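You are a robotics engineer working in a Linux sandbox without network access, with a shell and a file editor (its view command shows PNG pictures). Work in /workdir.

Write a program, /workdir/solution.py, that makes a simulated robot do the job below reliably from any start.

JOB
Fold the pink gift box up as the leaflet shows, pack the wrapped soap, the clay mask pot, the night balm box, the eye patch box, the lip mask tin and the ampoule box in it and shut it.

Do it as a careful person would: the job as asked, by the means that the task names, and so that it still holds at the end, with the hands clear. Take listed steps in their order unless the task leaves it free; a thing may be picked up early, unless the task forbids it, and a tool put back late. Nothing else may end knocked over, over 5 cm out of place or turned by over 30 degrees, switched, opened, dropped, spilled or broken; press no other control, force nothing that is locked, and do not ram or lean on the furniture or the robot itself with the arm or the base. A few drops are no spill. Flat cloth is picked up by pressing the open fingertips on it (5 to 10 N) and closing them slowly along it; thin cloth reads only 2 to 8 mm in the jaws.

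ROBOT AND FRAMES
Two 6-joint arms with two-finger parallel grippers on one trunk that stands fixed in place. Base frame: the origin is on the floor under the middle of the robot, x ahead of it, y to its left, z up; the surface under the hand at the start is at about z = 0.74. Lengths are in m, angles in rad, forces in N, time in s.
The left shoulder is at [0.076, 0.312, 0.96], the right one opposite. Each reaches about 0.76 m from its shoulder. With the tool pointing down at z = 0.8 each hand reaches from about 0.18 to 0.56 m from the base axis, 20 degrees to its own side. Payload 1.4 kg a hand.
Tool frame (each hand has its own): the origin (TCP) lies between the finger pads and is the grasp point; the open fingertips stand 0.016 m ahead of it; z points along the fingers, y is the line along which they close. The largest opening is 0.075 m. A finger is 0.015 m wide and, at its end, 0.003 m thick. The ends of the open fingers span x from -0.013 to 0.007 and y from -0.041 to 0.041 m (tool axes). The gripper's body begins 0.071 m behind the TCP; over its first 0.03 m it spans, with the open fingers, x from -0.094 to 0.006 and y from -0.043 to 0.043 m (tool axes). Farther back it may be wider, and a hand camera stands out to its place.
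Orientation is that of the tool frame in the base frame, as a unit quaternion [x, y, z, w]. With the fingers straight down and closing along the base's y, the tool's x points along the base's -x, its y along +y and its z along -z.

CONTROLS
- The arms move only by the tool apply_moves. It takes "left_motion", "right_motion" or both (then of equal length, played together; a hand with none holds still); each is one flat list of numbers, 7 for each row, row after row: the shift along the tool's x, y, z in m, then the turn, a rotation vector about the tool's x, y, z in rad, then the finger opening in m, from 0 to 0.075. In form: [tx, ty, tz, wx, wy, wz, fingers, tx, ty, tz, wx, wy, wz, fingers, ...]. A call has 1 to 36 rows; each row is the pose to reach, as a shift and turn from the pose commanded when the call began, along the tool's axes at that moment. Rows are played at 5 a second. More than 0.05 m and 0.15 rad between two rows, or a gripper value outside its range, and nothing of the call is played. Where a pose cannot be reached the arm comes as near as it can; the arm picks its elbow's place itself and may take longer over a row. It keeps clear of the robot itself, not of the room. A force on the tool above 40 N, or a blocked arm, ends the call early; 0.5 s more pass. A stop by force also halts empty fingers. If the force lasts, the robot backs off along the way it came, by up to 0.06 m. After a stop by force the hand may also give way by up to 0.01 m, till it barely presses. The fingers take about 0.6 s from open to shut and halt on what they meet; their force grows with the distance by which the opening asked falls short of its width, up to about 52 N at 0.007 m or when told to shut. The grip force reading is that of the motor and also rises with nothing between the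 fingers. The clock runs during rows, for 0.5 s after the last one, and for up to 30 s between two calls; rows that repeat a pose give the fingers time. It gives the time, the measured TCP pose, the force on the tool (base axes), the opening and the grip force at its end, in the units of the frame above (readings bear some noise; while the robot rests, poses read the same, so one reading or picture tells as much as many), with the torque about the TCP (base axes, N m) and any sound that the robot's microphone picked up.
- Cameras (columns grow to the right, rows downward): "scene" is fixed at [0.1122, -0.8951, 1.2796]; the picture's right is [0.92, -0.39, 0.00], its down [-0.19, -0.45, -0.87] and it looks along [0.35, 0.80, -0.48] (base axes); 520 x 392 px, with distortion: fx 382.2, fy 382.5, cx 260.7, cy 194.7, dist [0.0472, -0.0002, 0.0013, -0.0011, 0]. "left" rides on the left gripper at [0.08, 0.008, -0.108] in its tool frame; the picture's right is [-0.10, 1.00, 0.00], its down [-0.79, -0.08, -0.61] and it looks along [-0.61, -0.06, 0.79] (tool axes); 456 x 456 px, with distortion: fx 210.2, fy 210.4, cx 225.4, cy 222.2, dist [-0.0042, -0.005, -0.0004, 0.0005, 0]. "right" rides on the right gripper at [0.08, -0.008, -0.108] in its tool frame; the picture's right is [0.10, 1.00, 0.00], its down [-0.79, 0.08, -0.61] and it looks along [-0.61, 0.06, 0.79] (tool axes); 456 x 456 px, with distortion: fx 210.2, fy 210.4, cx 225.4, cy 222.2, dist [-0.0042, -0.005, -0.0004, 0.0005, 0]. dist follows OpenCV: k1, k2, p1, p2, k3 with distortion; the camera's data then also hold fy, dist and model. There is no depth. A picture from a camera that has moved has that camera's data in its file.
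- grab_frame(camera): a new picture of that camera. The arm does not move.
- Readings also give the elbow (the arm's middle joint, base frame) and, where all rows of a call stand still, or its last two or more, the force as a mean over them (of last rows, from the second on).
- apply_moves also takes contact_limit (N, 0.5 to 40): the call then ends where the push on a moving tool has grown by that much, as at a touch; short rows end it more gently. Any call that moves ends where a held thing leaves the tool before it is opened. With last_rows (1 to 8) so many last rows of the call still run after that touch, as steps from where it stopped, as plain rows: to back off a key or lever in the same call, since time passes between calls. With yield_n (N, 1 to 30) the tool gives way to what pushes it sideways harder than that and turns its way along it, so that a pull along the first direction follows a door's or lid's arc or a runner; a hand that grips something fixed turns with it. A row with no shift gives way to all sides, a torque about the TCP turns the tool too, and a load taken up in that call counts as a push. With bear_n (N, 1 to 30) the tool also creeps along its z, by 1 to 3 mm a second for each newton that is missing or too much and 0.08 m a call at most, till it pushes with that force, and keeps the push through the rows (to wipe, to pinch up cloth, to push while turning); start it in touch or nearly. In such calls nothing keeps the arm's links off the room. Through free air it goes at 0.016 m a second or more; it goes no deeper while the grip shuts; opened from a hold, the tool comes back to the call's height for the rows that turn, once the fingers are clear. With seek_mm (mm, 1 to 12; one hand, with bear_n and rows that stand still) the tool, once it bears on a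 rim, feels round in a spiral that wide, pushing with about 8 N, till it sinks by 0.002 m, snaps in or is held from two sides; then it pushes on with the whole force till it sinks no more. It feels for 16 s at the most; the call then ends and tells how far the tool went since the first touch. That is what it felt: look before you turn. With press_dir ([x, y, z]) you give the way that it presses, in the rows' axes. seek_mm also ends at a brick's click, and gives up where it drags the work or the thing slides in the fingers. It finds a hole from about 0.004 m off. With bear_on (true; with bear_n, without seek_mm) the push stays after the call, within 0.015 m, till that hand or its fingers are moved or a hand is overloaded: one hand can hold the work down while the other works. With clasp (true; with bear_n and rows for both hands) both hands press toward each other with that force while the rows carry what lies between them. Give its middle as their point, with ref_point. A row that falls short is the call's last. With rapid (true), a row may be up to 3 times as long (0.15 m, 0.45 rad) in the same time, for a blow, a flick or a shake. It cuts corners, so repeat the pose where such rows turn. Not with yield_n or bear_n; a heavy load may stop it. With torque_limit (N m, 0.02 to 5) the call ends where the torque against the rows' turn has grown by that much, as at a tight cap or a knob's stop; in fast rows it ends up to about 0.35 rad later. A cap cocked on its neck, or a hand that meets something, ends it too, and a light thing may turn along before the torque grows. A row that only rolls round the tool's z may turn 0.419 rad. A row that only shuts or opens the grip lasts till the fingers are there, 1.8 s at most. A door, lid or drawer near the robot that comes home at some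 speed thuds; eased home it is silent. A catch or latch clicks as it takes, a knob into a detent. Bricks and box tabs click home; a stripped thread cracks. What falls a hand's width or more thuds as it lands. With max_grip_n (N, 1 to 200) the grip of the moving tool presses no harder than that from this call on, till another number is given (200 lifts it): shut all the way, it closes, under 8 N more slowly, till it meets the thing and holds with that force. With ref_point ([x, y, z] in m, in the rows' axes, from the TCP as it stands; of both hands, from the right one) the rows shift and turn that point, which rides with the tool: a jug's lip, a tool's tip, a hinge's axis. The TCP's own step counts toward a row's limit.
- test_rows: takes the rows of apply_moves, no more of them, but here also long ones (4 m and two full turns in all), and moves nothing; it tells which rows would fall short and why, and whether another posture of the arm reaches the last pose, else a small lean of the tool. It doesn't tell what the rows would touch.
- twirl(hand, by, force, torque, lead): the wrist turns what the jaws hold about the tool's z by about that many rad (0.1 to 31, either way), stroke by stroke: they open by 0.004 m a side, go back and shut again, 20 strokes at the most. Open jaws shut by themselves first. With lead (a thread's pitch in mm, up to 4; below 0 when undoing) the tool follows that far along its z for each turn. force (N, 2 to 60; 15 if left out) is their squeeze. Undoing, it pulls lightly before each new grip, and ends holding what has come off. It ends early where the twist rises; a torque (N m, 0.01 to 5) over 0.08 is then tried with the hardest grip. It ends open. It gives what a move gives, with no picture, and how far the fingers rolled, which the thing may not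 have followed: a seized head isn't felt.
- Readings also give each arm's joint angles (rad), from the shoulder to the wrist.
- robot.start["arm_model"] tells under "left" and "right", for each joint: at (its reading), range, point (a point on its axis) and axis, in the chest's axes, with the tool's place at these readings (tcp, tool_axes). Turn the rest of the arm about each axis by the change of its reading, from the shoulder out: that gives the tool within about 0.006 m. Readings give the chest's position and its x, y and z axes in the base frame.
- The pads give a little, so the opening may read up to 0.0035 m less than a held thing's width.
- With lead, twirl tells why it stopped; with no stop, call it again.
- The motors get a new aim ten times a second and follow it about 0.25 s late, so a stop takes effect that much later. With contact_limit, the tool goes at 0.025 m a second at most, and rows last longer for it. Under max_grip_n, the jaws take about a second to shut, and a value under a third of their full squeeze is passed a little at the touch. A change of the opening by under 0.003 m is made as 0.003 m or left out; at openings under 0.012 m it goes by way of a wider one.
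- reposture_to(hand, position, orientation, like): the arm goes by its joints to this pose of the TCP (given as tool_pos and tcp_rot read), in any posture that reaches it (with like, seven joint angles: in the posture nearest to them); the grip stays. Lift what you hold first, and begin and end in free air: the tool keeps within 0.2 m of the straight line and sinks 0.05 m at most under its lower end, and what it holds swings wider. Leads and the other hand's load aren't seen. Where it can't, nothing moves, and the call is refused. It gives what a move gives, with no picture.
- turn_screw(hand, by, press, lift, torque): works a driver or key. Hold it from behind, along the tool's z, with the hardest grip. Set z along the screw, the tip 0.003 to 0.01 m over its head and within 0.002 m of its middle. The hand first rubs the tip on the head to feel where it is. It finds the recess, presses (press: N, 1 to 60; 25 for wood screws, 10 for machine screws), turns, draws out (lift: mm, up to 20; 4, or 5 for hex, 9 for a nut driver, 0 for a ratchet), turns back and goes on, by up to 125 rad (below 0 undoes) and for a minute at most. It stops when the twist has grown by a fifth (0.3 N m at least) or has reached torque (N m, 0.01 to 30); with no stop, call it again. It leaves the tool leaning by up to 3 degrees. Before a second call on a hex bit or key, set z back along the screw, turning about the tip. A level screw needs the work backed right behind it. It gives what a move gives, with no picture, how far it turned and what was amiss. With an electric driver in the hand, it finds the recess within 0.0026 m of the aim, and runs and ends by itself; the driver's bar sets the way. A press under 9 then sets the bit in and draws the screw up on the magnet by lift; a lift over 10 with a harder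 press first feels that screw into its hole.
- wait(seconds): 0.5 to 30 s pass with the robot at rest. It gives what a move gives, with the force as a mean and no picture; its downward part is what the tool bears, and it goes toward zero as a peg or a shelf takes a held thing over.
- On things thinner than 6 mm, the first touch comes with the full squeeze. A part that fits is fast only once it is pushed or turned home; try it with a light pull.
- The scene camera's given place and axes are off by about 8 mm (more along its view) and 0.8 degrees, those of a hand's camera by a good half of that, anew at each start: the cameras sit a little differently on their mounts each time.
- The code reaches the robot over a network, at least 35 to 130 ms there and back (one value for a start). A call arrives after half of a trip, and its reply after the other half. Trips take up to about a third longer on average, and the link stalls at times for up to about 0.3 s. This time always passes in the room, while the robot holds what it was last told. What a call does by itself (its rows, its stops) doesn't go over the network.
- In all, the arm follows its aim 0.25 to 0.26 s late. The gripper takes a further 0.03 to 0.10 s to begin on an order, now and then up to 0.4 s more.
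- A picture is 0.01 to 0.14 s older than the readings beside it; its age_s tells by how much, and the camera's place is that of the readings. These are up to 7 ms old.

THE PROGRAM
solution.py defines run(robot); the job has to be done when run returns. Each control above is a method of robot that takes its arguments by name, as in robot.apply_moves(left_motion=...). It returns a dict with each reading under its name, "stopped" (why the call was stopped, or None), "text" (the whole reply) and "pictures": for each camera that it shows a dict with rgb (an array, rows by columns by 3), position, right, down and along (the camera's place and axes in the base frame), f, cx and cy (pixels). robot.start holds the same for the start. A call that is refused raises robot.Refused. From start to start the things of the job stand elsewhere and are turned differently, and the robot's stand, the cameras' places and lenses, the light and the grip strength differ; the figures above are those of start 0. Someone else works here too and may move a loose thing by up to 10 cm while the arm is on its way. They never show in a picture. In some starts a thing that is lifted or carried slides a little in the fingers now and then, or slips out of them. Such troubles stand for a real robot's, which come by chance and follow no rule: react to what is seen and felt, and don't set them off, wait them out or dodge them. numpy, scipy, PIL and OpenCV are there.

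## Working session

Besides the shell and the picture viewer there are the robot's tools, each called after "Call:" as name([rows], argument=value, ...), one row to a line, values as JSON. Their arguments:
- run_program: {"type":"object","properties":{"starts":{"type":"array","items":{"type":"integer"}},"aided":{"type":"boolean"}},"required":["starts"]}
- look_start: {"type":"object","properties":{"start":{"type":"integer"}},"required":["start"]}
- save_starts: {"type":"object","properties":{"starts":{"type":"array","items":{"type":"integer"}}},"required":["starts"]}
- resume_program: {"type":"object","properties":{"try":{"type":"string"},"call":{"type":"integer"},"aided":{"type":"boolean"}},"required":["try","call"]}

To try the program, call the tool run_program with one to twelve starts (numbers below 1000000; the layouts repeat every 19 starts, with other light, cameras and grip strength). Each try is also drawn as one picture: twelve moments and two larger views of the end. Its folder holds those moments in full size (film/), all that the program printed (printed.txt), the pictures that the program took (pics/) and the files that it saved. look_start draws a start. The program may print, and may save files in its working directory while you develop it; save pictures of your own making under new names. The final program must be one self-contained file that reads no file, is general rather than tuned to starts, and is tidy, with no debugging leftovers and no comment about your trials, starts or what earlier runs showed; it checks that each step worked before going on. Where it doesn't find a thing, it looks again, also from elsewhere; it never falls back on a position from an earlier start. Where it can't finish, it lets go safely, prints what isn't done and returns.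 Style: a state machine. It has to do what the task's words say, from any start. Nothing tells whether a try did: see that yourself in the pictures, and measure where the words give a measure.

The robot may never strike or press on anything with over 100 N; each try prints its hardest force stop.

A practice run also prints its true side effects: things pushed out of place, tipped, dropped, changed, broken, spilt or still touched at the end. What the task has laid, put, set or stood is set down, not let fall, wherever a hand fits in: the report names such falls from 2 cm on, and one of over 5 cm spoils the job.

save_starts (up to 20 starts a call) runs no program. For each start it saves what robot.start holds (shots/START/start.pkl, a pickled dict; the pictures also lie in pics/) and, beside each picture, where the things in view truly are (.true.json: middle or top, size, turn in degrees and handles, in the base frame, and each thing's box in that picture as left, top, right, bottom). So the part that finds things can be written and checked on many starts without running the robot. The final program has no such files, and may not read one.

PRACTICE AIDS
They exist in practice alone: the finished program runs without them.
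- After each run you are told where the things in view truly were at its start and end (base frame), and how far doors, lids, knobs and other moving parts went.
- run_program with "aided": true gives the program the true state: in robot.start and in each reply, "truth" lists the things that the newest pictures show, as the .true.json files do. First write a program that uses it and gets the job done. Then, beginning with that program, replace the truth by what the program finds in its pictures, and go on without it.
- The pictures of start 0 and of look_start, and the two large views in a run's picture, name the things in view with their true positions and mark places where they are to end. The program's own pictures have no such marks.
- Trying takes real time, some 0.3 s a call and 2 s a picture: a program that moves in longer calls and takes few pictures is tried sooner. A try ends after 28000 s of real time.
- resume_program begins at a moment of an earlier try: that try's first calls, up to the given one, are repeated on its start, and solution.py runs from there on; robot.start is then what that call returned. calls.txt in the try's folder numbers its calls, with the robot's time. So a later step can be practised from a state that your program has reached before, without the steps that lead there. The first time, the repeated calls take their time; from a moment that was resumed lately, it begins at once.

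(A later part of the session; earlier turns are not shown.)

```bash
cd /workdir; cat dev/p6_rig.py
```

```text
# ---------------------------------------------------------------- looking and making room

SPOTS = (("lid", -0.2), ("floor", -0.04), ("floor", 0.04), ("front", 0.1), ("inner", 0.165))
TIPS = ((0, 0), (18, 0), (36, 0), (-25, 0), (0, 36), (0, -36), (28, 28), (28, -28))
GAZE = np.array([0.024, 0.0, 0.156])    # middle of what a hand's camera sees best, tool frame


def heading(degrees):
    return np.array([math.cos(math.radians(degrees)), math.sin(math.radians(degrees)), 0.0])


def upright(degrees, tip_forward=0.0, tip_aside=0.0):
    """Fingers down with the camera side towards a heading, or tipped away from the camera,
    or to its side."""
    return axes(-UP, heading(degrees)) @ rot_exp(np.radians([tip_aside, -tip_forward, 0.0]))


def places(x, y, yaw):
    """Motions on the table, as an array of poses."""
    x, y, yaw = np.broadcast_arrays(x, y, yaw)
    T = np.tile(np.eye(4), x.shape + (1, 1))
    T[..., 0, 0], T[..., 0, 1], T[..., 0, 3] = np.cos(yaw), -np.sin(yaw), x
    T[..., 1, 0], T[..., 1, 1], T[..., 1, 3] = np.sin(yaw), np.cos(yaw), y
    return T


class Way:
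    """A way of doing a step: the arm, its farthest poses for the box at the origin, what speaks
    against it, how far the elbow has to be bent at first, and whatever else the step needs."""

    def __init__(self, arm, poses, cost=0.0, elbow=0.0, **details):
        self.arm, self.poses, self.cost, self.elbow = arm, np.array(poses), cost, elbow
        self.__dict__.update(details)

    def reached(self, T, spare):
        """For each of some places of the box, whether the arm reaches all of the poses."""
        good = self.arm.kin.solve(T @ self.poses[0])[:, 2] > self.elbow + 8 * spare
        for target in self.poses:
            good[good] = self.arm.reaches(T[good] @ target, spare)
        return good

    def price(self, T):
        return self.cost + 0.3 * self.arm.effort(T @ self.poses[0])


class Rig:
    """The robot with its newest reading, and what it knows of the box and the table."""

    def __init__(self, robot):
        self.robot, self.reading = robot, dict(robot.start)
        self.estimate, self.room = Estimate(), None
        self.arms = {hand: Arm(self, hand) for hand in HANDS}
        self.left, self.right = self.arms.values()

    def call(self, name, **arguments):
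        reply = getattr(self.robot, name)(**arguments)
        self.reading = self.reading | reply
        return reply

    def picture(self, camera):
        return self.call("grab_frame", camera=camera)["pictures"][camera]

    @property
    def box(self):
        return self.estimate.box

    @property
    def place(self):
        """Motion from the box at the origin to where it stands."""
        return places(*self.estimate.mean[:3])

    @property
    def model(self):
        """The box as it is folded now, at the origin."""
        return self.box.moved(0, 0, 0)

    def view(self, camera):
        picture = self.picture(camera)
        return View(picture) if camera == "scene" else self.arms[camera].view(picture)

    def face(self, arm, point, avoid=None):
        """Bring a hand's camera over a point, or as near to that as it gets."""
        inward = unit((arm.kin.base - point) * [1, 1, 0])
        ways = [(degrees, tip, back) for degrees in range(0, 360, 15) for tip in (0, 15, 30)
                for back in (0, 0.05, 0.1, 0.15, -0.05)]
        poses = np.array([tool_at(point + back * inward, upright(degrees, tip), GAZE)
                          for degrees, tip, back in ways])
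        cost = arm.effort(poses) + [0.02 * tip + 20 * abs(back) for _, tip, back in ways]
        if avoid is not None:
            cost += 5 * np.maximum(poses[:, :3, 0] @ avoid[:3, 0], 0)
        self.reach(arm, poses[np.argmin(cost + 100 * ~arm.reaches(poses))])

    def look(self, arm, at=(0.0, 0.0), groups=()):
        """Look at the box from over a point of it, and from elsewhere if that doesn't do."""
        self.estimate.loosen(0.01, *CREASES)
        for attempt in range(3):
            self.face(arm, carry(self.box.frame(), [*at, 0.0]), arm.goal if attempt else None)
            views = [self.view(arm.hand), self.view("scene")]
            if attempt == 2:
                self.estimate.find(views[1])
            if self.estimate.update(views, groups):
                return
            self.estimate.disturb(0.02)
        raise Trouble("the box isn't seen as expected")

    def holds(self, spots=SPOTS, later=()):
        """The ways to press on the box with the shut fingertips, where it lies on the table, clear
        of its panels as they are now and as they will be folded later."""
        model, found = self.model, []
        rims, frames = np.vstack([model.folded(f).rims() for f in ({}, *later)]), model.frames()
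        for (name, v), u in itertools.product(spots, (0.0, -0.06, 0.06)):
            if carry(frames[name], [u, v, 0.0])[2] > TABLE + 0.006:
                continue
            point = np.array([u, v, TABLE + CARD])
            for degrees, tip in itertools.product(range(0, 360, 20), TIPS):
                T = tool_at(point, upright(degrees, *tip))
                if not touches([shifted(T, k * UP) for k in (0, 0.02, 0.04)], 0.0, rims, 0.009):
                    found += [Way(arm, [T, shifted(T, 0.08 * UP)],
                                  0.03 * math.hypot(*tip) + 10 * abs(u), point=point)
                              for arm in self.arms.values()]
        return found

    def pair(self, ways, holds, T, spare):
        """The best way of doing a step and of holding the box meanwhile, for a place of it."""
        best, found = np.inf, None
        for way in ways:
            rest = [hold for hold in holds if hold.arm is not way.arm]
            if rest:
                gaps = arms_apart(way.arm.kin.balls(T @ way.poses), rest[0].arm.kin.balls(
                    T @ np.array([hold.poses for hold in rest])))
                cost = np.where(gaps > 0.012 + spare, 200 * np.maximum(0.05 - gaps, 0)
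                                + [hold.cost for hold in rest], np.inf) + way.price(T)
                if cost.min() < best:
                    best, found = cost.min(), (way, rest[int(np.argmin(cost))])
        return found

    def choose(self, ways, holds, footing, T, spare):
        """The first of some places of the box at which a step can be done, and how."""
        first = np.array([way.reached(T, spare) for way in ways]) & self.room.bears(T, footing, spare)
        for k in np.flatnonzero(first.any(0))[:40]:
            able = list(itertools.compress(ways, first[:, k]))
            if holds is None:
                return k, (min(able, key=lambda way: way.price(T[k])), None)
            near = np.zeros(len(holds), bool)
            for arm in {way.arm.other for way in able}:
                own = np.array([hold.arm is arm for hold in holds])
                near[own] = arm.reaches(T[k] @ np.array([hold.poses for hold in holds])[own],
                                        spare).all(1)
            found = self.pair(able, list(itertools.compress(holds, near)), T[k], spare)
            if found:
                return k, found
        return None, None

    def station(self, ways, holds=None, footing=()):
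        """See to it that the box stands where one of some ways of doing a step is in reach,
        together with one of some ways of holding it, and with the points of footing over the
        table. It gives the best way and hold, or None for both if there is no such place."""
        turns = np.radians(np.arange(-64, 65, 8)) if self.handles() else [0.0]
        shifts = np.array(np.meshgrid(np.arange(-0.21, 0.22, 0.015), np.arange(-0.3, 0.31, 0.03),
                                      turns)).reshape(3, -1).T
        shifts = shifts[np.argsort(np.linalg.norm(shifts * [1, 1, 0.2], axis=1))]
        for _ in range(4 if ways and holds != [] else 0):
            for spare in (0.008, 0.0):
                found = self.choose(ways, holds, footing, self.place[None], spare)[1]
                if found:
                    return found
            now = self.estimate.mean[:3]
            goals = now + shifts[self.room.passable(self.model, now, shifts)]
            batches = itertools.product((0.018, 0.01), np.array_split(goals, len(goals) // 100 + 1))
            for spare, batch in batches:
                k, found = self.choose(ways, holds, footing, places(*batch.T), spare)
                if found:
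                    self.slide(batch[k])
                    break
            else:
                break
        return None, None

    def fly(self, arm, T, width=OPEN, height=0.1):
        """Bring a hand to a pose in free air, as high as it takes to pass over the box."""
        rims = self.box.rims()
        for height in np.arange(height, 0.24, 0.04):
            since, over = arm.lifted(arm.goal, height), arm.lifted(T, height)
            if not touches(arm.route(over, since)[1:-1] or [over], OPEN, rims, 0.015):
                break
        arm.rise(height)
        arm.travel(over, width)
        if over is not T:
            arm.move(T)

    def clear_for(self, arm, poses):
        """Take the other hand out of the way of one that is to go to some poses."""
        if arm.gap(arm.route(poses[0]) + list(poses)) < 0.03:
            arm.other.rise(0.1)
            if arm.other.gap(arm.other.route(arm.other.berth)) < 0:
                self.fly(arm, arm.berth, arm.width)
            self.fly(arm.other, arm.other.berth)

    def reach(self, arm, T, width=OPEN):
        """Bring a hand to a pose over the box."""
        self.clear_for(arm, [T])
        self.fly(arm, T, width, 0.07)

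    def join(self, arm, T, width):
        """Bring a hand to a pose over the box, round the other one, which holds the box."""
        arm.rise(0.1)
        enough = min(0.015, arm.gap([T]) - 0.002, arm.gap([arm.goal]) - 0.002)
        away = unit((arm.kin.base - arm.other.kin.base) + (T - arm.other.goal)[:3, 3] * [3, 3, 0])
        shifts = [far * turn(UP, angle) @ away + up * UP for far in (0.06, 0.12, 0.18)
                  for up in (0.02, 0.08) for angle in (0.0, 0.8, -0.8)]
        detours = [[]] + [[shifted(T, way)] for way in shifts] + [
            [shifted(arm.goal, way), shifted(T, way)] for way in shifts] + [[arm.berth]]
        for stops in detours:
            legs = zip([*stops, T], [arm.goal, *stops])
            if all(arm.reaches(end) and arm.gap(arm.route(end, since)) > enough
                   for end, since in legs):
                break
        for stop in (*stops, T):
            arm.travel(stop, width)

    def pin(self, hold, force=12.0):
        """Press the box on the table, or take it by a side."""
        arm, (T, over) = hold.arm, self.place @ hold.poses
        if hold.point is None:
            self.reach(arm, over, 0.04)
            arm.move(T, step=0.02, hold=1)
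            arm.settle(0.003)
            arm.move(width=0, hold=2, max_grip_n=20)
        else:
            self.reach(arm, over, 0.0)
            arm.bear(T, carry(self.place, hold.point), force)

    def unpin(self, hold):
        if hold.point is None:
            hold.arm.move(width=0.04, hold=1, max_grip_n=200)
        else:
            hold.arm.lift_off()
        hold.arm.move(shifted(hold.arm.goal, 0.065 * UP))

    def let_go(self):
        """After a mishap, bring both hands back to where they wait."""
        for _ in range(3):
            try:
                for arm in self.arms.values():
                    arm.back_out()
                for arm in sorted(self.arms.values(), key=lambda arm: -arm.gap(arm.route(arm.berth))):
                    arm.travel(arm.berth, OPEN)
                return
            except Halt:
                continue

    def handles(self, later=()):
        """The ways to take the box by a side that stands, clear of its other panels as they are
        now and as they will be folded later."""
        model, found = self.model, []
        for name in ("near", "far"):
            angle = math.degrees(model.folds[name])
            own = [panel for panel in PANELS if name in lineage(panel)]
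            rims = np.vstack([model.folded(folds).rims(*own) for folds in ({}, *later)])
            for side, pitch, along in itertools.product(
                    (1, -1) if angle > 70 else (), (0, 18, -18, 35, -35), (0.0, 0.025, -0.025)):
                crease = Crease(model, name, along)
                T = tool_at(crease.at(crease.length - 0.02, angle), crease.grip(angle, side, pitch))
                poses = [T, shifted(T, 0.07 * UP)]
                if (not touches(poses, 0.04, rims, 0.009)
                        and along * (T[:3, 0] @ crease.axis) > -0.001):
                    found += [Way(arm, poses, 0.03 * abs(pitch) + 10 * abs(along), point=None)
                              for arm in self.arms.values()]
        return found

    def slide(self, goal):
        """Move the box on the table, as far towards a goal as one hand gets."""
        now = self.estimate.mean[:3].copy()
        stops = np.linspace(now, goal, int(np.linalg.norm((goal - now) * [1, 1, 0.2]) / 0.012) + 2)
        path, handles = places(*stops.T), self.handles()
        ways = handles or self.holds([("floor", 0.0)])
        counts = [np.cumprod(way.reached(path, 0.0)).sum() for way in ways]
        count, way = max(zip(counts, ways), key=lambda item: (item[0], -item[1].price(path[0])))
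        if count < 2:
            raise Trouble("the box is out of reach")
        self.clear_for(way.arm, path[[0, count // 2, count - 1]] @ way.poses[1])
        (self.haul if handles else self.drag)(way, path[:count])
        self.estimate.mean[:3] = stops[count - 1]
        self.estimate.disturb(0.01)
        self.look(way.arm)

    def haul(self, handle, path):
        """Move the box by a side."""
        self.pin(handle)
        handle.arm.move(*path @ shifted(handle.poses[0], 0.002 * UP), hold=1)
        handle.arm.settle(0.003)
        self.unpin(handle)

    def drag(self, hold, path):
        """Move the box with a fingertip pressed on its floor."""
        arm, point, T = hold.arm, hold.point, hold.poses[0]
        self.pin(hold, 10.0)
        friction = -4 * unit((path[-1] - path[0])[:3, 3])
        for part in np.array_split(path, len(path) // 8 + 1):
            arm.move(*[arm.pressing(P @ T, carry(P, point), 10 * UP + friction) for P in part])
            arm.keep(part[-1] @ T, 10)
        for _ in range(3):
            if apart(path[-1] @ T, arm.tool())[0] > 0.006:
                arm.move(hold=1)
                arm.keep(path[-1] @ T, 10)
        arm.lift_off()
```

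```bash
cd /workdir; cat dev/keep_shut.py dev/keep_hoist.py; echo ------; awk '/^RESUME/,0' runs/064_start5/solution.py | awk '/^def main/,/^def run/' | head -80; echo -----; cat dev/x_dev.py dev/y.sh
```

```text
class Horn:
    """The hand leans outward astride the front wall: the outer finger backs the wall, and the inner
    one guides the flap in, like a shoehorn."""

    def __init__(self, box, along, side, pitch):
        crease = Crease(box, "front", along)
        self.pose = tool_at(crease.point - 0.0044 * crease.out + 0.042 * UP,
                            crease.grip(60, side, pitch))
        self.away = shifted(self.pose, 0.06 * crease.way(70))

    def poses(self):
        return [self.pose, shifted(self.pose, 0.06 * UP), self.away]

    def take(self, arm):
        arm.rig.reach(arm, self.poses()[1], 0.04)
        arm.move(self.pose, step=0.02, hold=1)
        arm.settle()
        arm.move(width=0.013, hold=2, max_grip_n=5)


class Shut:
    """The shut fingers get behind the lid's end, carry it over and press it down."""

    def __init__(self, box, along, side, lean, pitch):
        self.box, self.along, self.lean = box, along, lean
        self.crease = Crease(box, "back", along)
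        self.axes = self.crease.grip(90 - lean, side, pitch)
        self.first = math.degrees(box.folds["back"] + box.folds["lid"])

    def pose(self, slant, clear=0.0):
        """For an angle of the lid over the table behind the box."""
        back = np.interp(slant, [self.first, 98], [math.degrees(self.box.folds["back"]), 90])
        edge = self.crease.at(0.052, back) + 0.142 * self.crease.way(slant)
        depth = np.interp(slant, [130, 160], [0.035, 0.025])
        return tool_at(edge - depth * self.crease.way(max(slant, 90 - self.lean))
                       + (0.003 + clear) * self.crease.way(max(slant, 90 - self.lean) - 90), self.axes)

    def approach(self):
        T = self.pose(self.first, 0.022)
        return [shifted(T, -0.07 * T[:3, 2]), T]

    def path(self, first, last):
        return list(map(self.pose, np.linspace(first, last, int((last - first) / 4) + 2)))

    def poses(self):
        return self.approach() + self.path(self.first, 182)[::-4]
class Hoist:
    def __init__(s,box,wing,pitch):
        s.box,s.wing=box,wing; s.sign=PANELS[wing].out[0]
        F=box.frame()[:3,:3]; s.inward=-s.sign*F[:,0]
        s.axes=F@upright(-90,-pitch)
        s.axes=turn(F[:,1],-s.sign*math.radians(3))@s.axes
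    def pose(s,back,lid):
        T=s.box.folded({'back':math.radians(back),'lid':math.radians(lid)}).frames()[s.wing]
        return tool_at(carry(T,[s.sign*0.1235,-0.2405,0]),s.axes,[0.001,0,0.009])
    def path(s,*stops):
        return [s.pose(*p) for a,b in zip(stops,stops[1:]) for p in np.linspace(a,b,int(np.abs(np.subtract(a,b)).max()/5)+2)[1:]]
    def poses(s): return [s.pose(0,0),shifted(s.pose(0,0),0.07*UP),s.pose(45,0),s.pose(92,0),s.pose(45,42),shifted(s.pose(42,20),0.05*UP)]
------
def main(rig,extra):
    def show(arm): say('S',local(arm),np.round(arm.get('force')),np.round(rig.left.get('force')),truth()[:22],tv('back','lid','flap','near wing','far wing','top','near','far'))
    c,g,k,h=plan(rig); say(c,g,k,h); L,R=rig.left,rig.right
    H=Horn(rig.box,*h); H.take(L); show(L)
    S=Shut(rig.box,*k); over,down=S.approach(); rig.join(R,over,0.0); R.move(down,step=0.025,hold=1); R.settle(0.003); show(R); snap(rig,(H,S))
    stops=[S.first,60,90,110,130,142,152,160,165,169]
    for a,b in zip(stops,stops[1:]): R.move(*S.path(a,b),hold=1); show(R)
    rig.picture('scene'); rig.picture('left'); snap(rig,(H,S))
    L.move(H.away,step=0.015,max_grip_n=200); show(R)
    stops=[169,174,178,180,182,184,186]
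    for a,b in zip(stops,stops[1:]): R.move(*S.path(a,b),hold=1); show(R)
    R.lift_off(); show(R); R.rise(0.14); show(R); rig.call('wait',seconds=5); rig.picture('scene'); rig.picture('right'); show(R); snap(rig,(H,S))
-----


# ---- development harness
import pickle, os, copy, time
np.set_printoptions(linewidth=220,suppress=True,precision=3)
INRUN='runs' in os.getcwd()
LOG=open('log.txt','w') if INRUN else None
ST=int(os.getcwd().split('start')[-1].split('_')[0]) if INRUN else 0
NAMES={'right side':'near','left side':'far','front wall':'front','wall top':'top','inner wall':'inner','back wall':'back','lid':'lid','lid flap':'flap','right lid wing':'near wing','left lid wing':'far wing','right front ear':'near front ear','left front ear':'far front ear','right back ear':'near back ear','left back ear':'far back ear'}
class D:
    n=0; log={}; T={}; fresh=[]; tag=''
def say(*a): print(f'#{D.n}',*a,file=LOG,flush=True)
_call=Rig.call
def _note(rig,r):
    if r.get('truth'): D.fresh=[t['name'].replace('pink gift box ','') for t in r['truth']]
    for t in r.get('truth') or []: D.T[t['name'].replace('pink gift box ','')]=t
    D.log[D.n]=dict(last={k:v for k,v in rig.reading.items() if k not in('pictures','truth','arm_model')},T=dict(D.T),fresh=list(D.fresh),pics=dict(r.get('pictures') or {}),tag=D.tag,aim={h:a.aim for h,a in rig.arms.items()},mem={'tag':D.tag})
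def _logged(rig,name,**kw):
    r=_call(rig,name,**kw); D.n+=1; _note(rig,r)
    if name!='grab_frame':
        import inspect
        who=[f.function for f in inspect.stack(0)[1:7] if f.function not in('play','move','call','main','run','<module>')][:2]
        for h in HANDS:
            if h+'_motion' in kw: st(rig.arms[h],'  '+'<'.join(who))
    if name=='apply_moves' and 'out of reach' in r['text']: say('SHORT',[x for x in r['text'].split('\n') if 'out of reach' in x][0][55:])
    if r.get('stopped'): say('STOP',r['stopped'][:110])
    for k,v in r.items():
        if v and ('sound' in k or 'hear' in k): say('SOUND',v)
    return r
Rig.call=_logged
def truebox():
    b=D.T['pink gift box']; return Box(b['centre'][0],b['centre'][1],np.radians((b['yaw']+360)%360-180),{v:np.radians(D.T[k]['now']) for k,v in NAMES.items() if k in D.T})
def short(n): return ''.join(w[0] if i or ' ' in n else w for i,w in enumerate(n.split()))
def truth():
    if 'pink gift box' not in D.T: return ''
    b=D.T['pink gift box']
    return f"[{b['centre'][0]*1000:.0f} {b['centre'][1]*1000:.0f} {(b['centre'][2]-0.741)*1000:.0f} y{(b['yaw']+360)%360-180:.0f} t{b['tilt']}] "+' '.join(f"{short(v)}={D.T[k]['now']:.0f}" for k,v in NAMES.items() if k in D.fresh and abs(D.T[k]['now'])>0.7)
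def st(arm,tag=''):
    T=arm.tool(); say(tag,arm.hand[0],'tip',((carry(T,TIP)-[0,0,TABLE])*1000).round().astype(int),'err',((carry(T,TIP)-carry(arm.goal,TIP))*1000).round().astype(int),f"w {arm.get('gripper_width')*1000:.1f} g {arm.get('grip_force'):.0f} F",np.round(arm.get('force')).astype(int),truth())
def snap(rig,extra=None):
    """remember the program's state at this call, for resuming"""
    robot=rig.robot; rig.robot=None; D.log[D.n]['state']=pickle.dumps((rig,extra)); rig.robot=robot; say('SNAP')
def run(robot):
    extra=None
    if globals().get('RESUME'):
        L=pickle.load(open(f'/workdir/runs/{RESUME[0]}/log.pkl','rb')); D.n=RESUME[1]; e=L[D.n]; D.T=dict(e['T']); D.fresh=e['fresh']
        D.log={0:L[0],D.n:e}; rig,extra=Unpick(L[RESUME[-1]]['state']); rig.robot=robot
        if len(RESUME)>2:
            rig.reading=dict(e['last']); b=truebox(); c=carry(b.frame(),[0,-0.002,0]); E=rig.estimate; E.place(Box(c[0],c[1],b.yaw),0.003)
            for k,v in NAMES.items():
                if k in D.T: E.assume(v,np.radians(D.T[k]['now']),0.03)
            for h,a in rig.arms.items():
                a.resume(); a.aim=e['aim'][h]; a.width=a.get('gripper_width')
    else:
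        rig=Rig(robot); _note(rig,robot.start); D.log[0]['start']={k:v for k,v in robot.start.items() if k!='pictures'}
    try: main(rig) if extra is None else main(rig,extra)
    except Trouble as e: say('TROUBLE',e)
    finally: pickle.dump(D.log,open('log.pkl','wb'))
import io
class _P(pickle.Pickler):
    def persistent_id(s,o): return o.__name__ if isinstance(o,type) and globals().get(o.__name__) is o and o.__module__==__name__ else None
class _U(pickle.Unpickler):
    def persistent_load(s,i): return globals()[i]
def Pick(o):
    f=io.BytesIO(); _P(f).dump(o); return f.getvalue()
def Unpick(b): return _U(io.BytesIO(b)).load()
def snap(rig,extra=None):
    robot=rig.robot; rig.robot=None; D.log[D.n]['state']=Pick((rig,extra)); rig.robot=robot; say('SNAP')
def lean(heading,tilt,roll=0):
    h=np.radians(heading); t=np.radians(tilt); d=np.array([np.cos(h),np.sin(h),0])
    return axes(d*np.sin(t)-UP*np.cos(t),-d*np.cos(t)-UP*np.sin(t))@turn(UP,np.radians(roll))

XE=[.235,.28,.25,.2,.238,.229,.198,.226,.34,.24,.308,.244,.247,.25,.238,.34,.244,.247,.177]
XL=[.623,.668,.65,.6,.65,.62,.59,.62,.76,.638,.73,.614,.67,.7,.63,.705,.656,.63,.583]
ITEMS=['wrapped soap','clay mask pot','night balm box','eye patch box','lip mask tin','ampoule box']
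def stub_room(rig):
    import json,glob
    T={}
    for f in glob.glob(f'/workdir/shots/{ST%19}/pics/*.true.json'):
        d=json.load(open(f)); d=d if isinstance(d,list) else d.get('things',d)
        for t in d: T[t['name']]=t
    x,y=GRID[...,0],GRID[...,1]; b=rig.box
    table=(x>XE[ST%19])&(y>b.y-0.45); things=(x>XL[ST%19])|(x<0.17)
    for n in ITEMS:
        if n in T: things|=np.hypot(x-T[n]['centre'][0],y-T[n]['centre'][1])<0.065
    rig.room=Room(table,things)
def begin(rig):
    v=View(rig.robot.start['pictures']['scene']); rig.estimate.find(v); rig.estimate.update([v]); stub_room(rig); rig.look(rig.right)
_update=Estimate.update
def _logged_update(E,views,groups=()):
    before=Pick((E,[(v.camera,v.given,v.pivot,v.gain,v.free>0) for v in views],list(groups))); t=time.time()
    mean0,cov0=E.mean.copy(),E.cov.copy()
    ok=_update(E,views,groups); D.log[D.n].setdefault('updates',[]).append(before); o=''
    if 'pink gift box' in D.T:
        b=truebox(); c=carry(E.box.frame(),[0,0.002,0]); o=f"err {np.array([(c[0]-b.x)*1000,(c[1]-b.y)*1000,np.degrees(E.mean[2]-b.yaw)]).round(1)} "
        o+=' '.join(f"{short(v)} {E.angle(v):.0f}/{D.T[k]['now']:.0f}{'' if k in D.fresh else '?'}" if k in D.T else f"{short(v)} {E.angle(v):.0f}/-" for k,v in NAMES.items() if abs(E.angle(v))>2.5 or abs(D.T.get(k,{}).get('now',0))>2.5)
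    bad=False
    if 'pink gift box' in D.T and D.n>0:
        wrong=[v for k,v in NAMES.items() if k in D.fresh and v not in('top','inner') and abs(E.angle(v)-D.T[k]['now'])>10]
        bad=not ok or wrong or np.hypot(c[0]-b.x,c[1]-b.y)>0.013 or ('inner wall' in D.fresh and abs(E.angle('top')+E.angle('inner')-np.degrees(b.folds['top']+b.folds['inner']))>14)
    say('LOOK','BAD' if bad else 'good',ok,f'{E.agreement:.2f} at {E.mean[0]:.3f} {E.mean[1]:.3f} {np.degrees(E.mean[2]):.0f}',o,f'{time.time()-t:.1f}s')
    if bad and CHEAT:
        E.mean,E.cov=mean0,cov0
        c=carry(b.frame(),[0,-0.002,0]); E.place(Box(c[0],c[1],b.yaw),0.003)
        for k,v in NAMES.items():
            if k in D.fresh: E.assume(v,np.radians(D.T[k]['now']),0.03)
        return True
    return ok
CHEAT=True
Estimate.update=_logged_update
def tv(*names):
    inv={v:k for k,v in NAMES.items()}
    return ' '.join(f"{short(n)}={D.T[inv[n]]['now']:.1f}{'' if inv[n] in D.fresh else '?'}" for n in names if inv[n] in D.T)
def local(arm):
    return (carry(inverse(truebox().frame()),carry(arm.tool(),TIP))*1000+[0,2,0]).round().astype(int)
#!/bin/bash
# usage: y.sh < experiment  (all tidy parts + harness + main(rig))
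cd /workdir; cat dev/p[1-9]*_*.py dev/x_dev.py - > solution.py; python3 -m py_compile solution.py
```

```bash
cd /workdir; cat dev/p7_fold.py
```

```text
# ---------------------------------------------------------------- folding

PAD = 0.003                             # thickness of a fingertip
PRESS = 19.0                            # N with which the claw stands on the card


class Claw:
    """The hand as a claw for a panel that lies flat: one fingertip stands on the card inside the
    crease, and the other takes the panel's edge by friction and brings it up as the hand rolls."""

    def __init__(self, crease, side, pitch):
        self.crease, self.side, self.pitch = crease, side, pitch
        self.inset = OPEN - crease.length - 0.009

    def sole(self, width, share):
        """A point between the inner fingertip (share 0) and the outer one (1), tool frame."""
        return np.array([0.0015 - 0.0055 * np.sign(self.pitch),
                         self.side * (width / 2 + PAD) * (1 - 2 * share), 0.016])

    def pose(self, roll, width=OPEN, share=0.0, place=None):
        if place is None:
            place = self.crease.at(-self.inset - PAD, 0)
        return tool_at(place, self.crease.grip(90 + roll, self.side, self.pitch),
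                       self.sole(width, share))

    def poses(self, roll):
        """The farthest poses of a stroke."""
        return [self.pose(0), shifted(self.pose(0), 0.07 * UP), self.pose(roll, 0.06)]

    def press(self, arm, rolls, share, opening=None, force=PRESS, **options):
        """Roll about the point that the hand stands on, wherever that has got to."""
        now = arm.get("gripper_width")
        place = carry(arm.tool(), self.sole(now, share))
        arm.move(*[arm.pressing(self.pose(roll, opening or now, share, place), place, force * UP)
                   for roll in rolls], turn_step=0.149, **options)
        arm.keep(None, force)

    def bite(self, arm, roll, flat):
        """Stand on the card and close on the edge. At a flat panel both fingertips have to be
        down, and the fingers then stall. It gives the roll at which they do, or None."""
        share, shut = 0.4 if flat else 0.0, self.inset + self.crease.length - 0.005
        self.press(arm, [roll], share)
        for _ in range(4):
            before = arm.tool()[:3, 3]
            arm.move(width=shut, hold=2, max_grip_n=25)
            if not flat or arm.get("grip_force") > 8:
                return roll
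            outward = (arm.tool()[:3, 3] - before) @ self.crease.out > 0.002
            roll += 1.4 if outward else -1.4
            arm.move(width=OPEN, hold=1)
            self.press(arm, [roll], share)
        return None

    def stroke(self, arm, roll, last, flat):
        arm.rig.reach(arm, shifted(self.pose(roll), 0.07 * UP))
        arm.touch(self.pose(roll))
        arm.trim = np.zeros(3)
        level = self.bite(arm, roll, flat)
        if level is not None:
            roll = level + 6
            self.press(arm, [roll], 0, width=self.crease.length - 0.002, max_grip_n=6)
            with contextlib.suppress(Slip):
                while roll < last and arm.get("gripper_width") > self.crease.length:
                    rolls = np.minimum(roll + np.array([6.5, 13]), last)
                    roll = rolls[-1]
                    self.press(arm, np.unique(rolls), 0)
        arm.width = arm.get("gripper_width")
        self.press(arm, [roll], 0.4 * (level is None), OPEN, 8, width=OPEN, max_grip_n=200)
        arm.trim, place = np.zeros(3), carry(arm.tool(), self.sole(OPEN, 0))
        arm.move(self.pose(roll, place=place + 0.012 * UP), self.pose(0, place=place + 0.08 * UP),
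                 step=0.02)
        return level


def over_fold(rest):
    """How far a crease has to be folded to stay at an angle when let go."""
    return rest / 0.53


def raised(rig, name):
    """The angle at which a panel's edge stands over its crease."""
    return rig.estimate.angle(name) + (rig.estimate.angle("top") if name == "inner" else 0)


def claw_up(rig, name, along, attempt):
    """Bring a flat panel's edge off the table by one stroke."""
    arm, crease = rig.right, Crease(rig.model, name, along)
    footing = [crease.at(-0.03, 0), crease.at(crease.length + 0.02, 0)]
    kinds = [(side, pitch) for pitch in np.roll([8, -8], attempt) for side in (1, -1)]

    def plan(box, side, pitch):
        between_ears = side * (0.025 + 0.001 * pitch) * (name == "inner")
        return Claw(Crease(box, name, along + between_ears), side, pitch)
    for least, elbow in ((42, 1.15), (34, 1.0), (26, 0.8)):
        way, _ = rig.station([Way(arm, plan(rig.model, *kind).poses(least), 10 * k, elbow, kind=kind)
                              for k, kind in enumerate(kinds)], footing=footing)
        if way:
            break
    else:
        raise Trouble(f"there is no room to bring the {name} panel within reach")
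    claw = plan(rig.box, *way.kind)
    last = max(r for r in range(least, 49) if r == least or arm.reaches(claw.poses(r)).all())
    inward = unit((arm.kin.base - claw.crease.point) * [1, 1, 0])
    level = -0.8 + 1.2 * inward @ claw.crease.out      # under load the arm tips the hand outward
    flat = raised(rig, name) < 5
    claw.stroke(arm, level if flat else level + 2.5, last, flat)


class Pinch:
    """The hand holds a panel by its faces, over its edge, and swings it about the crease."""
    LIFT = 0.005                        # the crease is held a little off the table

    def __init__(self, crease, angle, side, pitch):
        self.crease, self.angle, self.side, self.pitch = crease, angle, side, pitch
        self.first = float(np.clip(52 + angle, 55, max(angle, 90)))
        room = (crease.at(crease.length, angle)[2] - TABLE - 0.003) / crease.way(self.first)[2]
        self.depth = min(room - 0.006 * abs(math.sin(math.radians(pitch))), 0.02)

    def pose(self, angle, lift=0.0, aside=0.0):
        """With the panel's edge between the fingers, at an angle of the panel."""
        R = self.crease.grip(max(angle, self.first), self.side, self.pitch)
        edge = self.crease.at(self.crease.length, angle) + lift * UP
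        return tool_at(edge - self.depth * self.crease.way(max(angle, self.first))
                       + aside * R[:, 1] * self.side, R)

    def approach(self):
        """Over the edge and round it, with the outer finger just clear of it."""
        T = self.pose(self.angle, aside=0.008)
        ends = carry(T, [[x, y, TIP[2]] for x in (-0.004, 0.007) for y in (-0.025, 0.025)])
        T = shifted(T, UP * max(TABLE + 0.003 - ends[:, 2].min(), 0.0))
        return [shifted(T, 0.075 * UP), shifted(T, 0.015 * UP - 0.012 * T[:3, 2]), T]

    def poses(self, last):
        return self.approach() + [self.pose(a, self.LIFT) for a in np.linspace(self.first, last, 5)]

    def take(self, arm):
        over, near, T = self.approach()
        arm.rig.reach(arm, over, 0.044)
        arm.move(near, hold=1)
        arm.settle()
        arm.move(T, step=0.01)
        arm.move((self.pose(self.angle), 0.012), step=0.004)
        arm.move(width=0, hold=2, max_grip_n=12)

    def swing(self, arm, last):
        """Fold the panel that far, let it come back to where it stays, and let go."""
        count = int((last - self.angle) / 8) + 2
        arm.move(*[self.pose(a, self.LIFT * min(k / 3, 1)) for k, a in
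                   enumerate(np.linspace(self.angle, last, count))][1:], hold=2, max_grip_n=35)
        rest = max(0.53 * last + 3, self.first)
        arm.move(*[self.pose(a, 0.5 * self.LIFT) for a in np.linspace(last, rest, 8)[1:]])
        arm.move(width=0.04, hold=1, max_grip_n=200)
        arm.move(shifted(arm.goal, 0.04 * self.crease.way(rest)))


def swing_up(rig, name, along, target, least):
    """Pinch a panel whose edge is off the table and fold it to a target angle, or as near to that
    as the arm gets. It tells whether there was room for that."""
    arm = rig.right
    kinds = [(side, pitch) for pitch in (0, 15, -15, 28, -28) for side in (1, -1)]
    footing = [Crease(rig.model, name, along).at(-0.02, 0)]

    def plan(box, side, pitch):
        between_ears = side * (0.018 + 0.0005 * pitch) * (name == "inner")
        return Pinch(Crease(box, name, along + between_ears), raised(rig, name), side, pitch)
    for last in np.linspace(target, least, 3):
        way, _ = rig.station([Way(arm, plan(rig.model, *kind).poses(last), 0.3 * abs(kind[1]),
                                  kind=kind) for kind in kinds], footing=footing)
        if way:
            pinch = plan(rig.box, *way.kind)
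            pinch.take(arm)
            pinch.swing(arm, last)
            return True
    return False


class Clamp:
    """One fingertip stands on the card behind a panel that is up, and the other one lays the
    panel down flat towards it."""
    RADIUS = 0.027                      # of the place where the outer fingertip pushes

    def __init__(self, crease, side, pitch):
        self.crease, self.side, self.pitch = crease, side, pitch
        self.inset = crease.length + 0.005

    def pose(self, roll, width, place):
        sole = [0.0015 - 0.0055 * np.sign(self.pitch), self.side * (width / 2 + PAD), TIP[2]]
        return tool_at(place, self.crease.grip(90 + roll, self.side, self.pitch), sole), width

    def at(self, angle, place):
        """With the outer fingertip on the panel at an angle of it."""
        out, up, _ = self.RADIUS * heading(angle) + [self.inset, 0, 0]
        return self.pose(math.degrees(math.atan2(up, out)), math.hypot(out, up), place)

    @property
    def place(self):
        return self.crease.at(-self.inset - PAD, 0)

    def poses(self):
        T = self.pose(7, OPEN, self.place)[0]
        return [shifted(T, 0.014 * self.crease.out + z * UP) for z in (0.08, 0.011)] + [T] + [
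            self.at(angle, self.place)[0] for angle in (90, 125, 180)]

    def stroke(self, arm):
        over, beside, T = self.poses()[:3]
        arm.rig.reach(arm, over)
        arm.move(beside, step=0.025)
        arm.bear(T, self.place, 10.0)
        place = self.place + (arm.tool()[2, 3] - T[2, 3]) * UP

        def pressed(rows):
            return [(arm.pressing(T, place, 10 * UP), width) for T, width in rows]
        path = pressed([self.pose(20, OPEN, place)] + [self.at(a, place) for a in range(60, 186, 8)])
        arm.move(*path, hold=4, max_grip_n=15)
        arm.move(*path[::-1], max_grip_n=200)
        arm.lift_off()
        arm.move(over)


def clamp_down(rig, name, along):
    kinds = [(side, pitch) for pitch in (0, 12, -12, 24, -24) for side in (1, -1)]
    crease = Crease(rig.model, name, along)
    way, _ = rig.station([Way(rig.right, Clamp(crease, *kind).poses(), 0.1 * abs(kind[1]), kind=kind)
                          for kind in kinds], footing=[crease.at(-0.05, 0)])
    if not way:
        raise Trouble(f"there is no room to bring the {name} panel within reach")
    Clamp(Crease(rig.box, name, along), *way.kind).stroke(way.arm)


class Scoop:
    """The pad of one open finger takes a panel's edge, which is off the table, and carries it round
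    the crease; past the upright, the fingertip presses the panel down."""

    def __init__(self, crease, angle, last, side, lean, pitch):
        self.crease, self.side, self.axes = crease, side, crease.grip(90 - lean, side, pitch)
        self.first, self.last = angle, last
        self.depth = min(crease.at(crease.length, angle)[2] - TABLE - 0.004, 0.012)

    def tip_at(self, point):
        return tool_at(point, self.axes, [0.0015, -self.side * OPEN / 2, TIP[2]])

    def pose(self, angle, push=0.0):
        crease = self.crease
        depth = np.interp(angle, [self.first, max(70, self.first + 1)], [self.depth, 0.012])
        return self.tip_at(crease.at(crease.length, angle) - depth * crease.way(max(angle, 90))
                           - push * crease.out)

    def approach(self):
        return [shifted(self.pose(self.first, -0.012), z * UP) for z in (0.075, 0.006, 0.0)]

    def path(self):
        angles = np.linspace(self.first, self.last, int((self.last - self.first) / 7) + 2)
        pushes = np.interp(angles, [30, 60, 120, 160], [0.014, 0.008, 0.006, 0.0])
        return list(map(self.pose, angles, pushes))

    def retreat(self):
        """Let the panel come back to where it stays."""
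        return [*map(self.pose, np.linspace(self.last, 88, 9)[1:]), self.pose(88, -0.006),
                shifted(self.pose(88, -0.006), 0.05 * UP)]

    def poses(self):
        return self.approach()[::2] + self.path()[::-5] + self.retreat()[-1:]

    def stroke(self, arm):
        over, near, down = self.approach()
        arm.rig.join(arm, over, OPEN)
        arm.move(near, step=0.025, hold=1)
        arm.settle()
        arm.move(down, self.path()[0], step=0.01, hold=1)
        arm.move(*self.path(), hold=10)
        arm.move(*self.retreat())


def held_stroke(rig, what, plan, kinds, holds, force=16.0):
    """One hand holds the box down while the other makes a stroke. plan gives the stroke for a box
    and a kind; kinds tells what speaks against each."""
    way, hold = rig.station([Way(arm, plan(rig.model, *kind).poses(), cost, kind=kind)
                             for kind, cost in kinds.items() for arm in rig.arms.values()],
                            holds, [[0, 0, 0]])
    if not way:
        raise Trouble(f"there is no room to reach the {what}")
    rig.pin(hold, force)
    plan(rig.box, *way.kind).stroke(way.arm)
    rig.unpin(hold)
    return way.arm


def kinds_of(leans, pitches):
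    """Ways to hold a hand at a crease, the first lean and no pitch being the best."""
    return {(side, lean, pitch): 0.1 * (abs(lean - leans[0]) + abs(pitch))
            for side in (1, -1) for lean in leans for pitch in pitches}


def scoop_up(rig, name, last):
    held_stroke(rig, name + " side",
                lambda box, *kind: Scoop(Crease(box, name), raised(rig, name), last, *kind),
                kinds_of((15, 7), (0, 15, -15)),
                rig.holds(later=[{name: math.radians(a)} for a in (90, 125, last)]))


def fold_side(rig, name):
    for attempt in range(12):
        angle = raised(rig, name)
        if angle > 84:
            return
        try:
            if angle > 11:
                scoop_up(rig, name, P.get('last', 172))
            else:
                claw_up(rig, name, 0.0, attempt)
        except Halt:
            rig.let_go()
        rig.estimate.disturb(0.01)
        rig.estimate.loosen(0.1 * (angle > 11), name + " front ear", name + " back ear")
        angles = np.radians(np.arange(0, 112 if angle > 11 else 50, 3))
        rig.look(rig.right, (0.03 * PANELS[name].out[0], 0), [[{name: a} for a in angles]])
    raise Trouble(f"the {name} side doesn't stay up")


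def fold_flat(rig, name, goal, least, along=0.0, at=(0.0, 0.0)):
    """Fold a panel up from the table till it stays at about the goal angle."""
    target = over_fold(goal)
    for attempt in range(P.get('tries',16)):
        angle = raised(rig, name)
        if angle > least:
            return
        try:
            swung = angle > 14 and swing_up(rig, name, along, target, over_fold(least + 4))
            if not swung:
                claw_up(rig, name, along, attempt)
        except Halt:
            swung = True
            rig.let_go()
        rig.estimate.disturb(0.01)
        angles = np.radians(np.arange(0, 112 if swung else angle + 40, 3))
        rig.look(rig.right, at, [[{name: a} for a in angles]])
    raise Trouble(f"the {name} panel doesn't stay up")
P={}
```

```bash
cd /workdir; cat dev/p8_wall.py dev/p9_pack.py
```

```text
# ---------------------------------------------------------------- the ears and the front wall

class Fork:
    """The fingers straddle an ear from above, and the wrist rolls it round its crease."""

    def __init__(self, box, name, side, lean):
        wall = name.split()[0]
        self.first = math.degrees(box.folds[name])
        self.loose = Crease(box, name)
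        self.held = Crease(box.folded({wall: math.radians(90 - lean)}), name)
        self.righting = -0.009 * (UP + Crease(box, wall).out)     # pulls the side upright
        self.side = side                # 1 with the camera towards the ear's tip

    def pose(self, degrees, crease=None):
        crease = crease or self.held
        down = -self.held.axis * np.sign(self.held.axis[2])
        return tool_at(crease.at(0.035 + 0.008 * self.side, degrees),
                       axes(down, self.side * self.held.way(degrees)))

    def approach(self):
        T = self.pose(self.first, self.loose)
        return [shifted(T, 0.07 * UP), T]

    def poses(self, last):
        return self.approach() + [self.pose(a) for a in np.linspace(self.first, last, 4)[1:]] + [
            shifted(self.pose(85), 0.07 * UP)]


def fold_ear(rig, name):
    """One hand holds the box down while the other folds an ear in."""
    last = 148
    kinds = list(itertools.product((1, -1), (5, 12)))
    way, hold = rig.station([Way(arm, Fork(rig.model, name, *kind).poses(last), 0.2 * kind[1],
                                 kind=kind) for kind in kinds for arm in rig.arms.values()],
                            rig.holds(), [[0, 0, 0]])
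    if not way:
        raise Trouble(f"there is no room to reach the {name}")
    arm, fork = way.arm, Fork(rig.box, name, *way.kind)
    over, down = fork.approach()
    rig.pin(hold)
    rig.join(arm, over, 0.04)
    arm.move(down, step=0.02, hold=1)
    arm.settle(0.003)
    arm.move((fork.pose(fork.first), 0.012), step=0.004)
    arm.move(*[fork.pose(a) for a in np.linspace(fork.first, last, 18)], width=0.004, hold=6)
    arm.move(*[fork.pose(a) for a in np.linspace(last, 85, 8)[1:]])
    arm.move(width=0, max_grip_n=5)
    arm.move(shifted(arm.goal, fork.righting), step=0.004, hold=1)
    arm.move(width=0.025, max_grip_n=200)
    arm.move(shifted(arm.goal, 0.07 * UP))
    rig.unpin(hold)
    rig.estimate.disturb(0.005)
    side = name.split()[0]
    rig.estimate.loosen(0.1, side)
    rig.look(arm, (0.04 * PANELS[side].out[0], 0.06 * PANELS[name].out[1]),
             [[{name: a} for a in np.radians(np.arange(0, 120, 4))]])


class Squeeze:
    """One finger backs a side from outside, and the other one lays its ear flat against it."""
    RADIUS = 0.034                      # of the place where the inner finger pushes

    def __init__(self, box, name, side, pitch):
        self.crease = Crease(box.folded({name.split()[0]: math.pi / 2}), name)
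        self.first = math.degrees(box.folds[name]) - 20
        self.axes = axes(-UP, -side * self.crease.out) @ turn([0, 1, 0], math.radians(pitch))
        top = np.array([0.007 if side > 0 else -0.021, 0.0, TIP[2] - 0.019])
        self.lead = -self.axes @ (top - TIP) @ self.crease.out     # of the edge that meets the ear

    def pose(self, angle, outer=0.002):
        out, inner, _ = self.RADIUS * heading(angle)
        point = (self.crease.point + (out + self.lead * min(1, (180 - angle) / 45)) * self.crease.out
                 + (inner - outer) / 2 * self.crease.up + 0.005 * UP)
        return tool_at(point, self.axes), max(inner + outer, 0.0)

    def approach(self):
        T, width = self.pose(self.first, 0.014)
        return [(shifted(T, z * UP), width) for z in (0.075, 0.0)]

    def path(self):
        return [self.pose(a, np.interp(a, [90, 120, 180], [0.01, 0.002, 0.0]))
                for a in np.linspace(self.first, 180, 14)]

    def retreat(self):
        T, width = self.pose(65, 0.012)
        return self.path()[:3:-1] + [(T, width), (shifted(T, 0.075 * UP), width)]

    def poses(self):
        return [T for T, _ in self.approach() + self.path()[::-6]]

    def stroke(self, arm):
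        over, down = self.approach()
        arm.rig.join(arm, *over)
        arm.move(down, step=0.025, hold=1)
        arm.settle(0.003)
        arm.move(*self.path(), hold=5, max_grip_n=12)
        arm.move(*self.retreat(), max_grip_n=200)


def strip(wall, bend, radius):
    """A place on the inner wall, as (outward, up) from the front wall's crease, for an angle of
    the front wall and of the inner wall against it."""
    return (0.056 * heading(wall) + radius * heading(wall + bend))[:2]


class Lift:
    """The fingers pinch the standing inner wall and draw the front wall up by it."""

    def __init__(self, box, side, lean, pitch):
        self.crease = Crease(box, "front", side * (0.012 + 0.0005 * pitch))
        self.side, self.lean, self.pitch = side, lean, pitch
        self.wall = math.degrees(box.folds["front"])
        self.bend = math.degrees(box.folds["top"] + box.folds["inner"])

    def pose(self, wall, slant):
        out, up = strip(wall, slant - wall, 0.036)
        return tool_at(self.crease.point + out * self.crease.out + up * UP,
                       self.crease.grip(slant, self.side, self.pitch))

    def approach(self):
        T = self.pose(self.wall, min(self.wall + self.bend, 90 + self.lean))
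        return [shifted(T, 0.06 * UP), T]

    def path(self):
        return list(map(self.pose, np.linspace(self.wall, 66, 10),
                        np.linspace(min(self.wall + self.bend, 90 + self.lean), 90 + self.lean, 10)))

    def retreat(self):
        end = self.pose(38, 90 + self.lean)
        return [end, shifted(end, -0.045 * end[:3, 2])]

    def poses(self):
        return self.approach() + self.path()[::-5] + self.retreat()[1:]

    def stroke(self, arm):
        over, down = self.approach()
        arm.rig.join(arm, over, 0.04)
        arm.move(down, step=0.02, hold=1)
        arm.settle(0.003)
        arm.move(width=0, hold=2, max_grip_n=20)
        arm.move(*self.path(), hold=4)
        low, away = self.retreat()
        arm.move(low, step=0.012)
        arm.move(width=0.04, hold=1, max_grip_n=200)
        arm.move(away)


class Tuck:
    """The open hand leans over the front wall. The outer finger raises the wall and backs it,
    while the inner one folds the inner wall down over the ears."""

    def __init__(self, box, side, lean, pitch):
        self.crease = Crease(box, "front", side * (0.012 + 0.0005 * pitch))
        self.side, self.lean, self.pitch = side, lean, pitch
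        self.first = math.degrees(box.folds["front"])

    def pose(self, outer, lean, width):
        """With the outer fingertip at a place, as (outward, up) from the crease."""
        point = self.crease.point + outer[0] * self.crease.out + outer[1] * UP
        return tool_at(point, self.crease.grip(90 - lean, self.side, self.pitch),
                       [0.0015, -self.side * width / 2, TIP[2]]), width

    def approach(self):
        out, up = strip(self.first, 0, 0)
        return [self.pose((out + 0.016, max(up - 0.018, 0.011) + z), self.lean, OPEN)
                for z in (0.09, 0.0)]

    def raising(self, off):
        return [self.pose(0.043 * heading(wall) + [off, 0, 0], self.lean, OPEN)
                for wall in np.linspace(self.first, 90, 7)]

    def tucking(self, bend, off):
        inner = strip(90, bend, 0.032)
        outer = np.array([0.0, np.interp(bend, [60, 90, 120, 150], [0.043, 0.036, 0.03, 0.024])])
        lean = math.degrees(math.atan2(inner[1] - outer[1], outer[0] - inner[0]))
        return self.pose(outer + [off, 0], np.clip(lean, 0, self.lean),
                         float(np.linalg.norm(inner - outer)))

    def poses(self):
        return [T for T, _ in self.approach() + self.raising(0)[::6]
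                + [self.tucking(bend, 0) for bend in (110, 165)]] + [
                    shifted(self.tucking(165, 0)[0], 0.06 * UP)]


# ---------------------------------------------------------------- packing

PINCH = np.array([-0.001, 0.0, 0.009])  # where the pads hold a thing, tool frame
CARRY = 0.075                           # height at which things are carried


class Item:
    """A thing to pack: its size and its place in the box in mm, and where it was last seen, as
    the pose of the middle of its bottom."""

    def __init__(self, name, size, is_round, slot):
        self.name, self.size, self.is_round = name, np.array(size) / 1000, is_round
        self.slot, self.place = np.array([*slot, 0]) / 1000 + (TABLE + CARD) * UP, None
        corners = np.array([[1, 1, 0], [-1, 1, 0], [-1, -1, 0], [1, -1, 0]])
        ring = ([heading(a) for a in range(0, 360, 12)] if is_round
                else np.linspace(corners, np.roll(corners, 1, 0), 10).reshape(-1, 3))
        self.rim = (np.array(ring) / 2 + UP) * self.size

    def slots(self):
        """The ways that it may lie in the box at the origin, with its length along v."""
        step = 15 if self.is_round else 90 if self.size[0] == self.size[1] else 180
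        return np.array([pose(turn(UP, math.radians(a)), self.slot) for a in range(90, 450, step)])

    def grips(self, arms):
        """The ways to take it from above; far off, the hand leans and takes its near end."""
        found = []
        for degrees in range(0, 360, 15 if self.is_round else 90):
            for pitch, near in ((0, 0), (10, 0), (20, 0), (30, 0), (37, 0), (40, 0.01), (43, 0.014)):
                if not (near and self.is_round):
                    width = self.size[int(degrees % 180 == 0)]
                    T = tool_at(near * heading(degrees) + (0.014 + 0.0001 * pitch) * UP,
                                upright(degrees, pitch), PINCH)
                    over = shifted(T, (CARRY - 0.005) * UP + 0.0005 * pitch * heading(degrees))
                    found += [Way(arm, [T, over], 0.05 * pitch + 50 * width, width=width)
                              for arm in arms]
        return found


def crowding(grip, T, points, play):
    """What speaks against a grip on a thing at some place, with points of other things round it."""
    poses = [blend(*(T @ grip.poses), t) for t in (0.0, 0.25, 0.5, 1.0)]
    near = [touches(poses, width, points, margin) for margin in (0.0, 0.003, 0.006)
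            for width in [min(grip.width + play, OPEN)]]
    return np.inf if near[0] else 3.0 * near[1] + 1.0 * near[2]


def plan_carry(rig, item, items):
    """A grip and a goal for a thing: its place in the box or, if no one grip does for that, a
    place on the table from where it can be taken again."""
    rims = np.vstack([rig.box.rims()] + [carry(other.place, other.rim) for other in items
                                         if other is not item and other.place is not None])
    grips, slots = item.grips(rig.arms.values()), rig.place @ item.slots()
    takes = {grip: grip.price(item.place) + crowding(grip, item.place, rims, 0.016)
             for grip in grips if grip.reached(item.place[None], 0.0)[0]}
    takes = {grip: cost for grip, cost in takes.items() if cost < np.inf}

    def puts(grips):
        found = [(crowding(grip, T, rims, 0.004), grip, T)
                 for grip in grips for T in slots[grip.reached(slots, 0.003)]]
        return [put for put in found if put[0] < np.inf]
    direct = puts(takes)
    if direct:
        return min(direct, key=lambda put: put[0] + takes[put[1]])[1:] + (True,)
    later = {grip for cost, grip, _ in puts(grips[:14] if item.is_round else grips)}
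    if item.is_round:
        later = [grip for grip in grips if any(
            grip.arm is other.arm and grip.cost == other.cost for other in later)]
    spots = rig.room.spots(rims)
    spots = spots[np.any([grip.reached(spots, 0.012) for grip in later], 0)] if later else spots[:0]
    spots = spots[np.argsort(np.linalg.norm(spots[:, :2, 3] - [rig.box.x, rig.box.y + 0.1], axis=1))]
    for grip in sorted(takes, key=takes.get):
        for T in spots[grip.reached(spots, 0.008)]:
            if crowding(grip, T, rims, 0.03) == 0:
                return grip, T, False
    raise Trouble(f"the {item.name} can't be brought to the box")


def take(rig, item, grip):
    arm, (T, over) = grip.arm, item.place @ grip.poses
    arm.move(blend(T, over, 0.35), width=min(grip.width + 0.02, OPEN), step=0.025, hold=1)
    arm.settle()
    arm.move(T, step=0.012, hold=1)
    arm.move(width=0, hold=2, max_grip_n=10)
    arm.move(blend(T, over, 0.3), over, step=0.02)


def put(rig, grip, goal):
    arm, (T, over) = grip.arm, goal @ grip.poses
    rig.reach(arm, over, 0.0)
    arm.move(blend(T, over, 0.4), step=0.025, hold=1)
    arm.settle()
    arm.move(T, step=0.012, hold=1)
    arm.move(width=grip.width + 0.005, hold=2, max_grip_n=200)
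    arm.move(blend(T, over, 0.3), over, step=0.02)


def goods():
    return [Item("lip mask tin", (42, 42, 18), True, (0, 31)),
            Item("eye patch box", (56, 44, 20), False, (54, -31)),
            Item("clay mask pot", (46, 46, 22), True, (-55, 31)),
            Item("wrapped soap", (60, 42, 22), False, (-54, -31)),
            Item("night balm box", (46, 46, 22), False, (55, 31)),
            Item("ampoule box", (60, 34, 18), False, (0, -31))]
```

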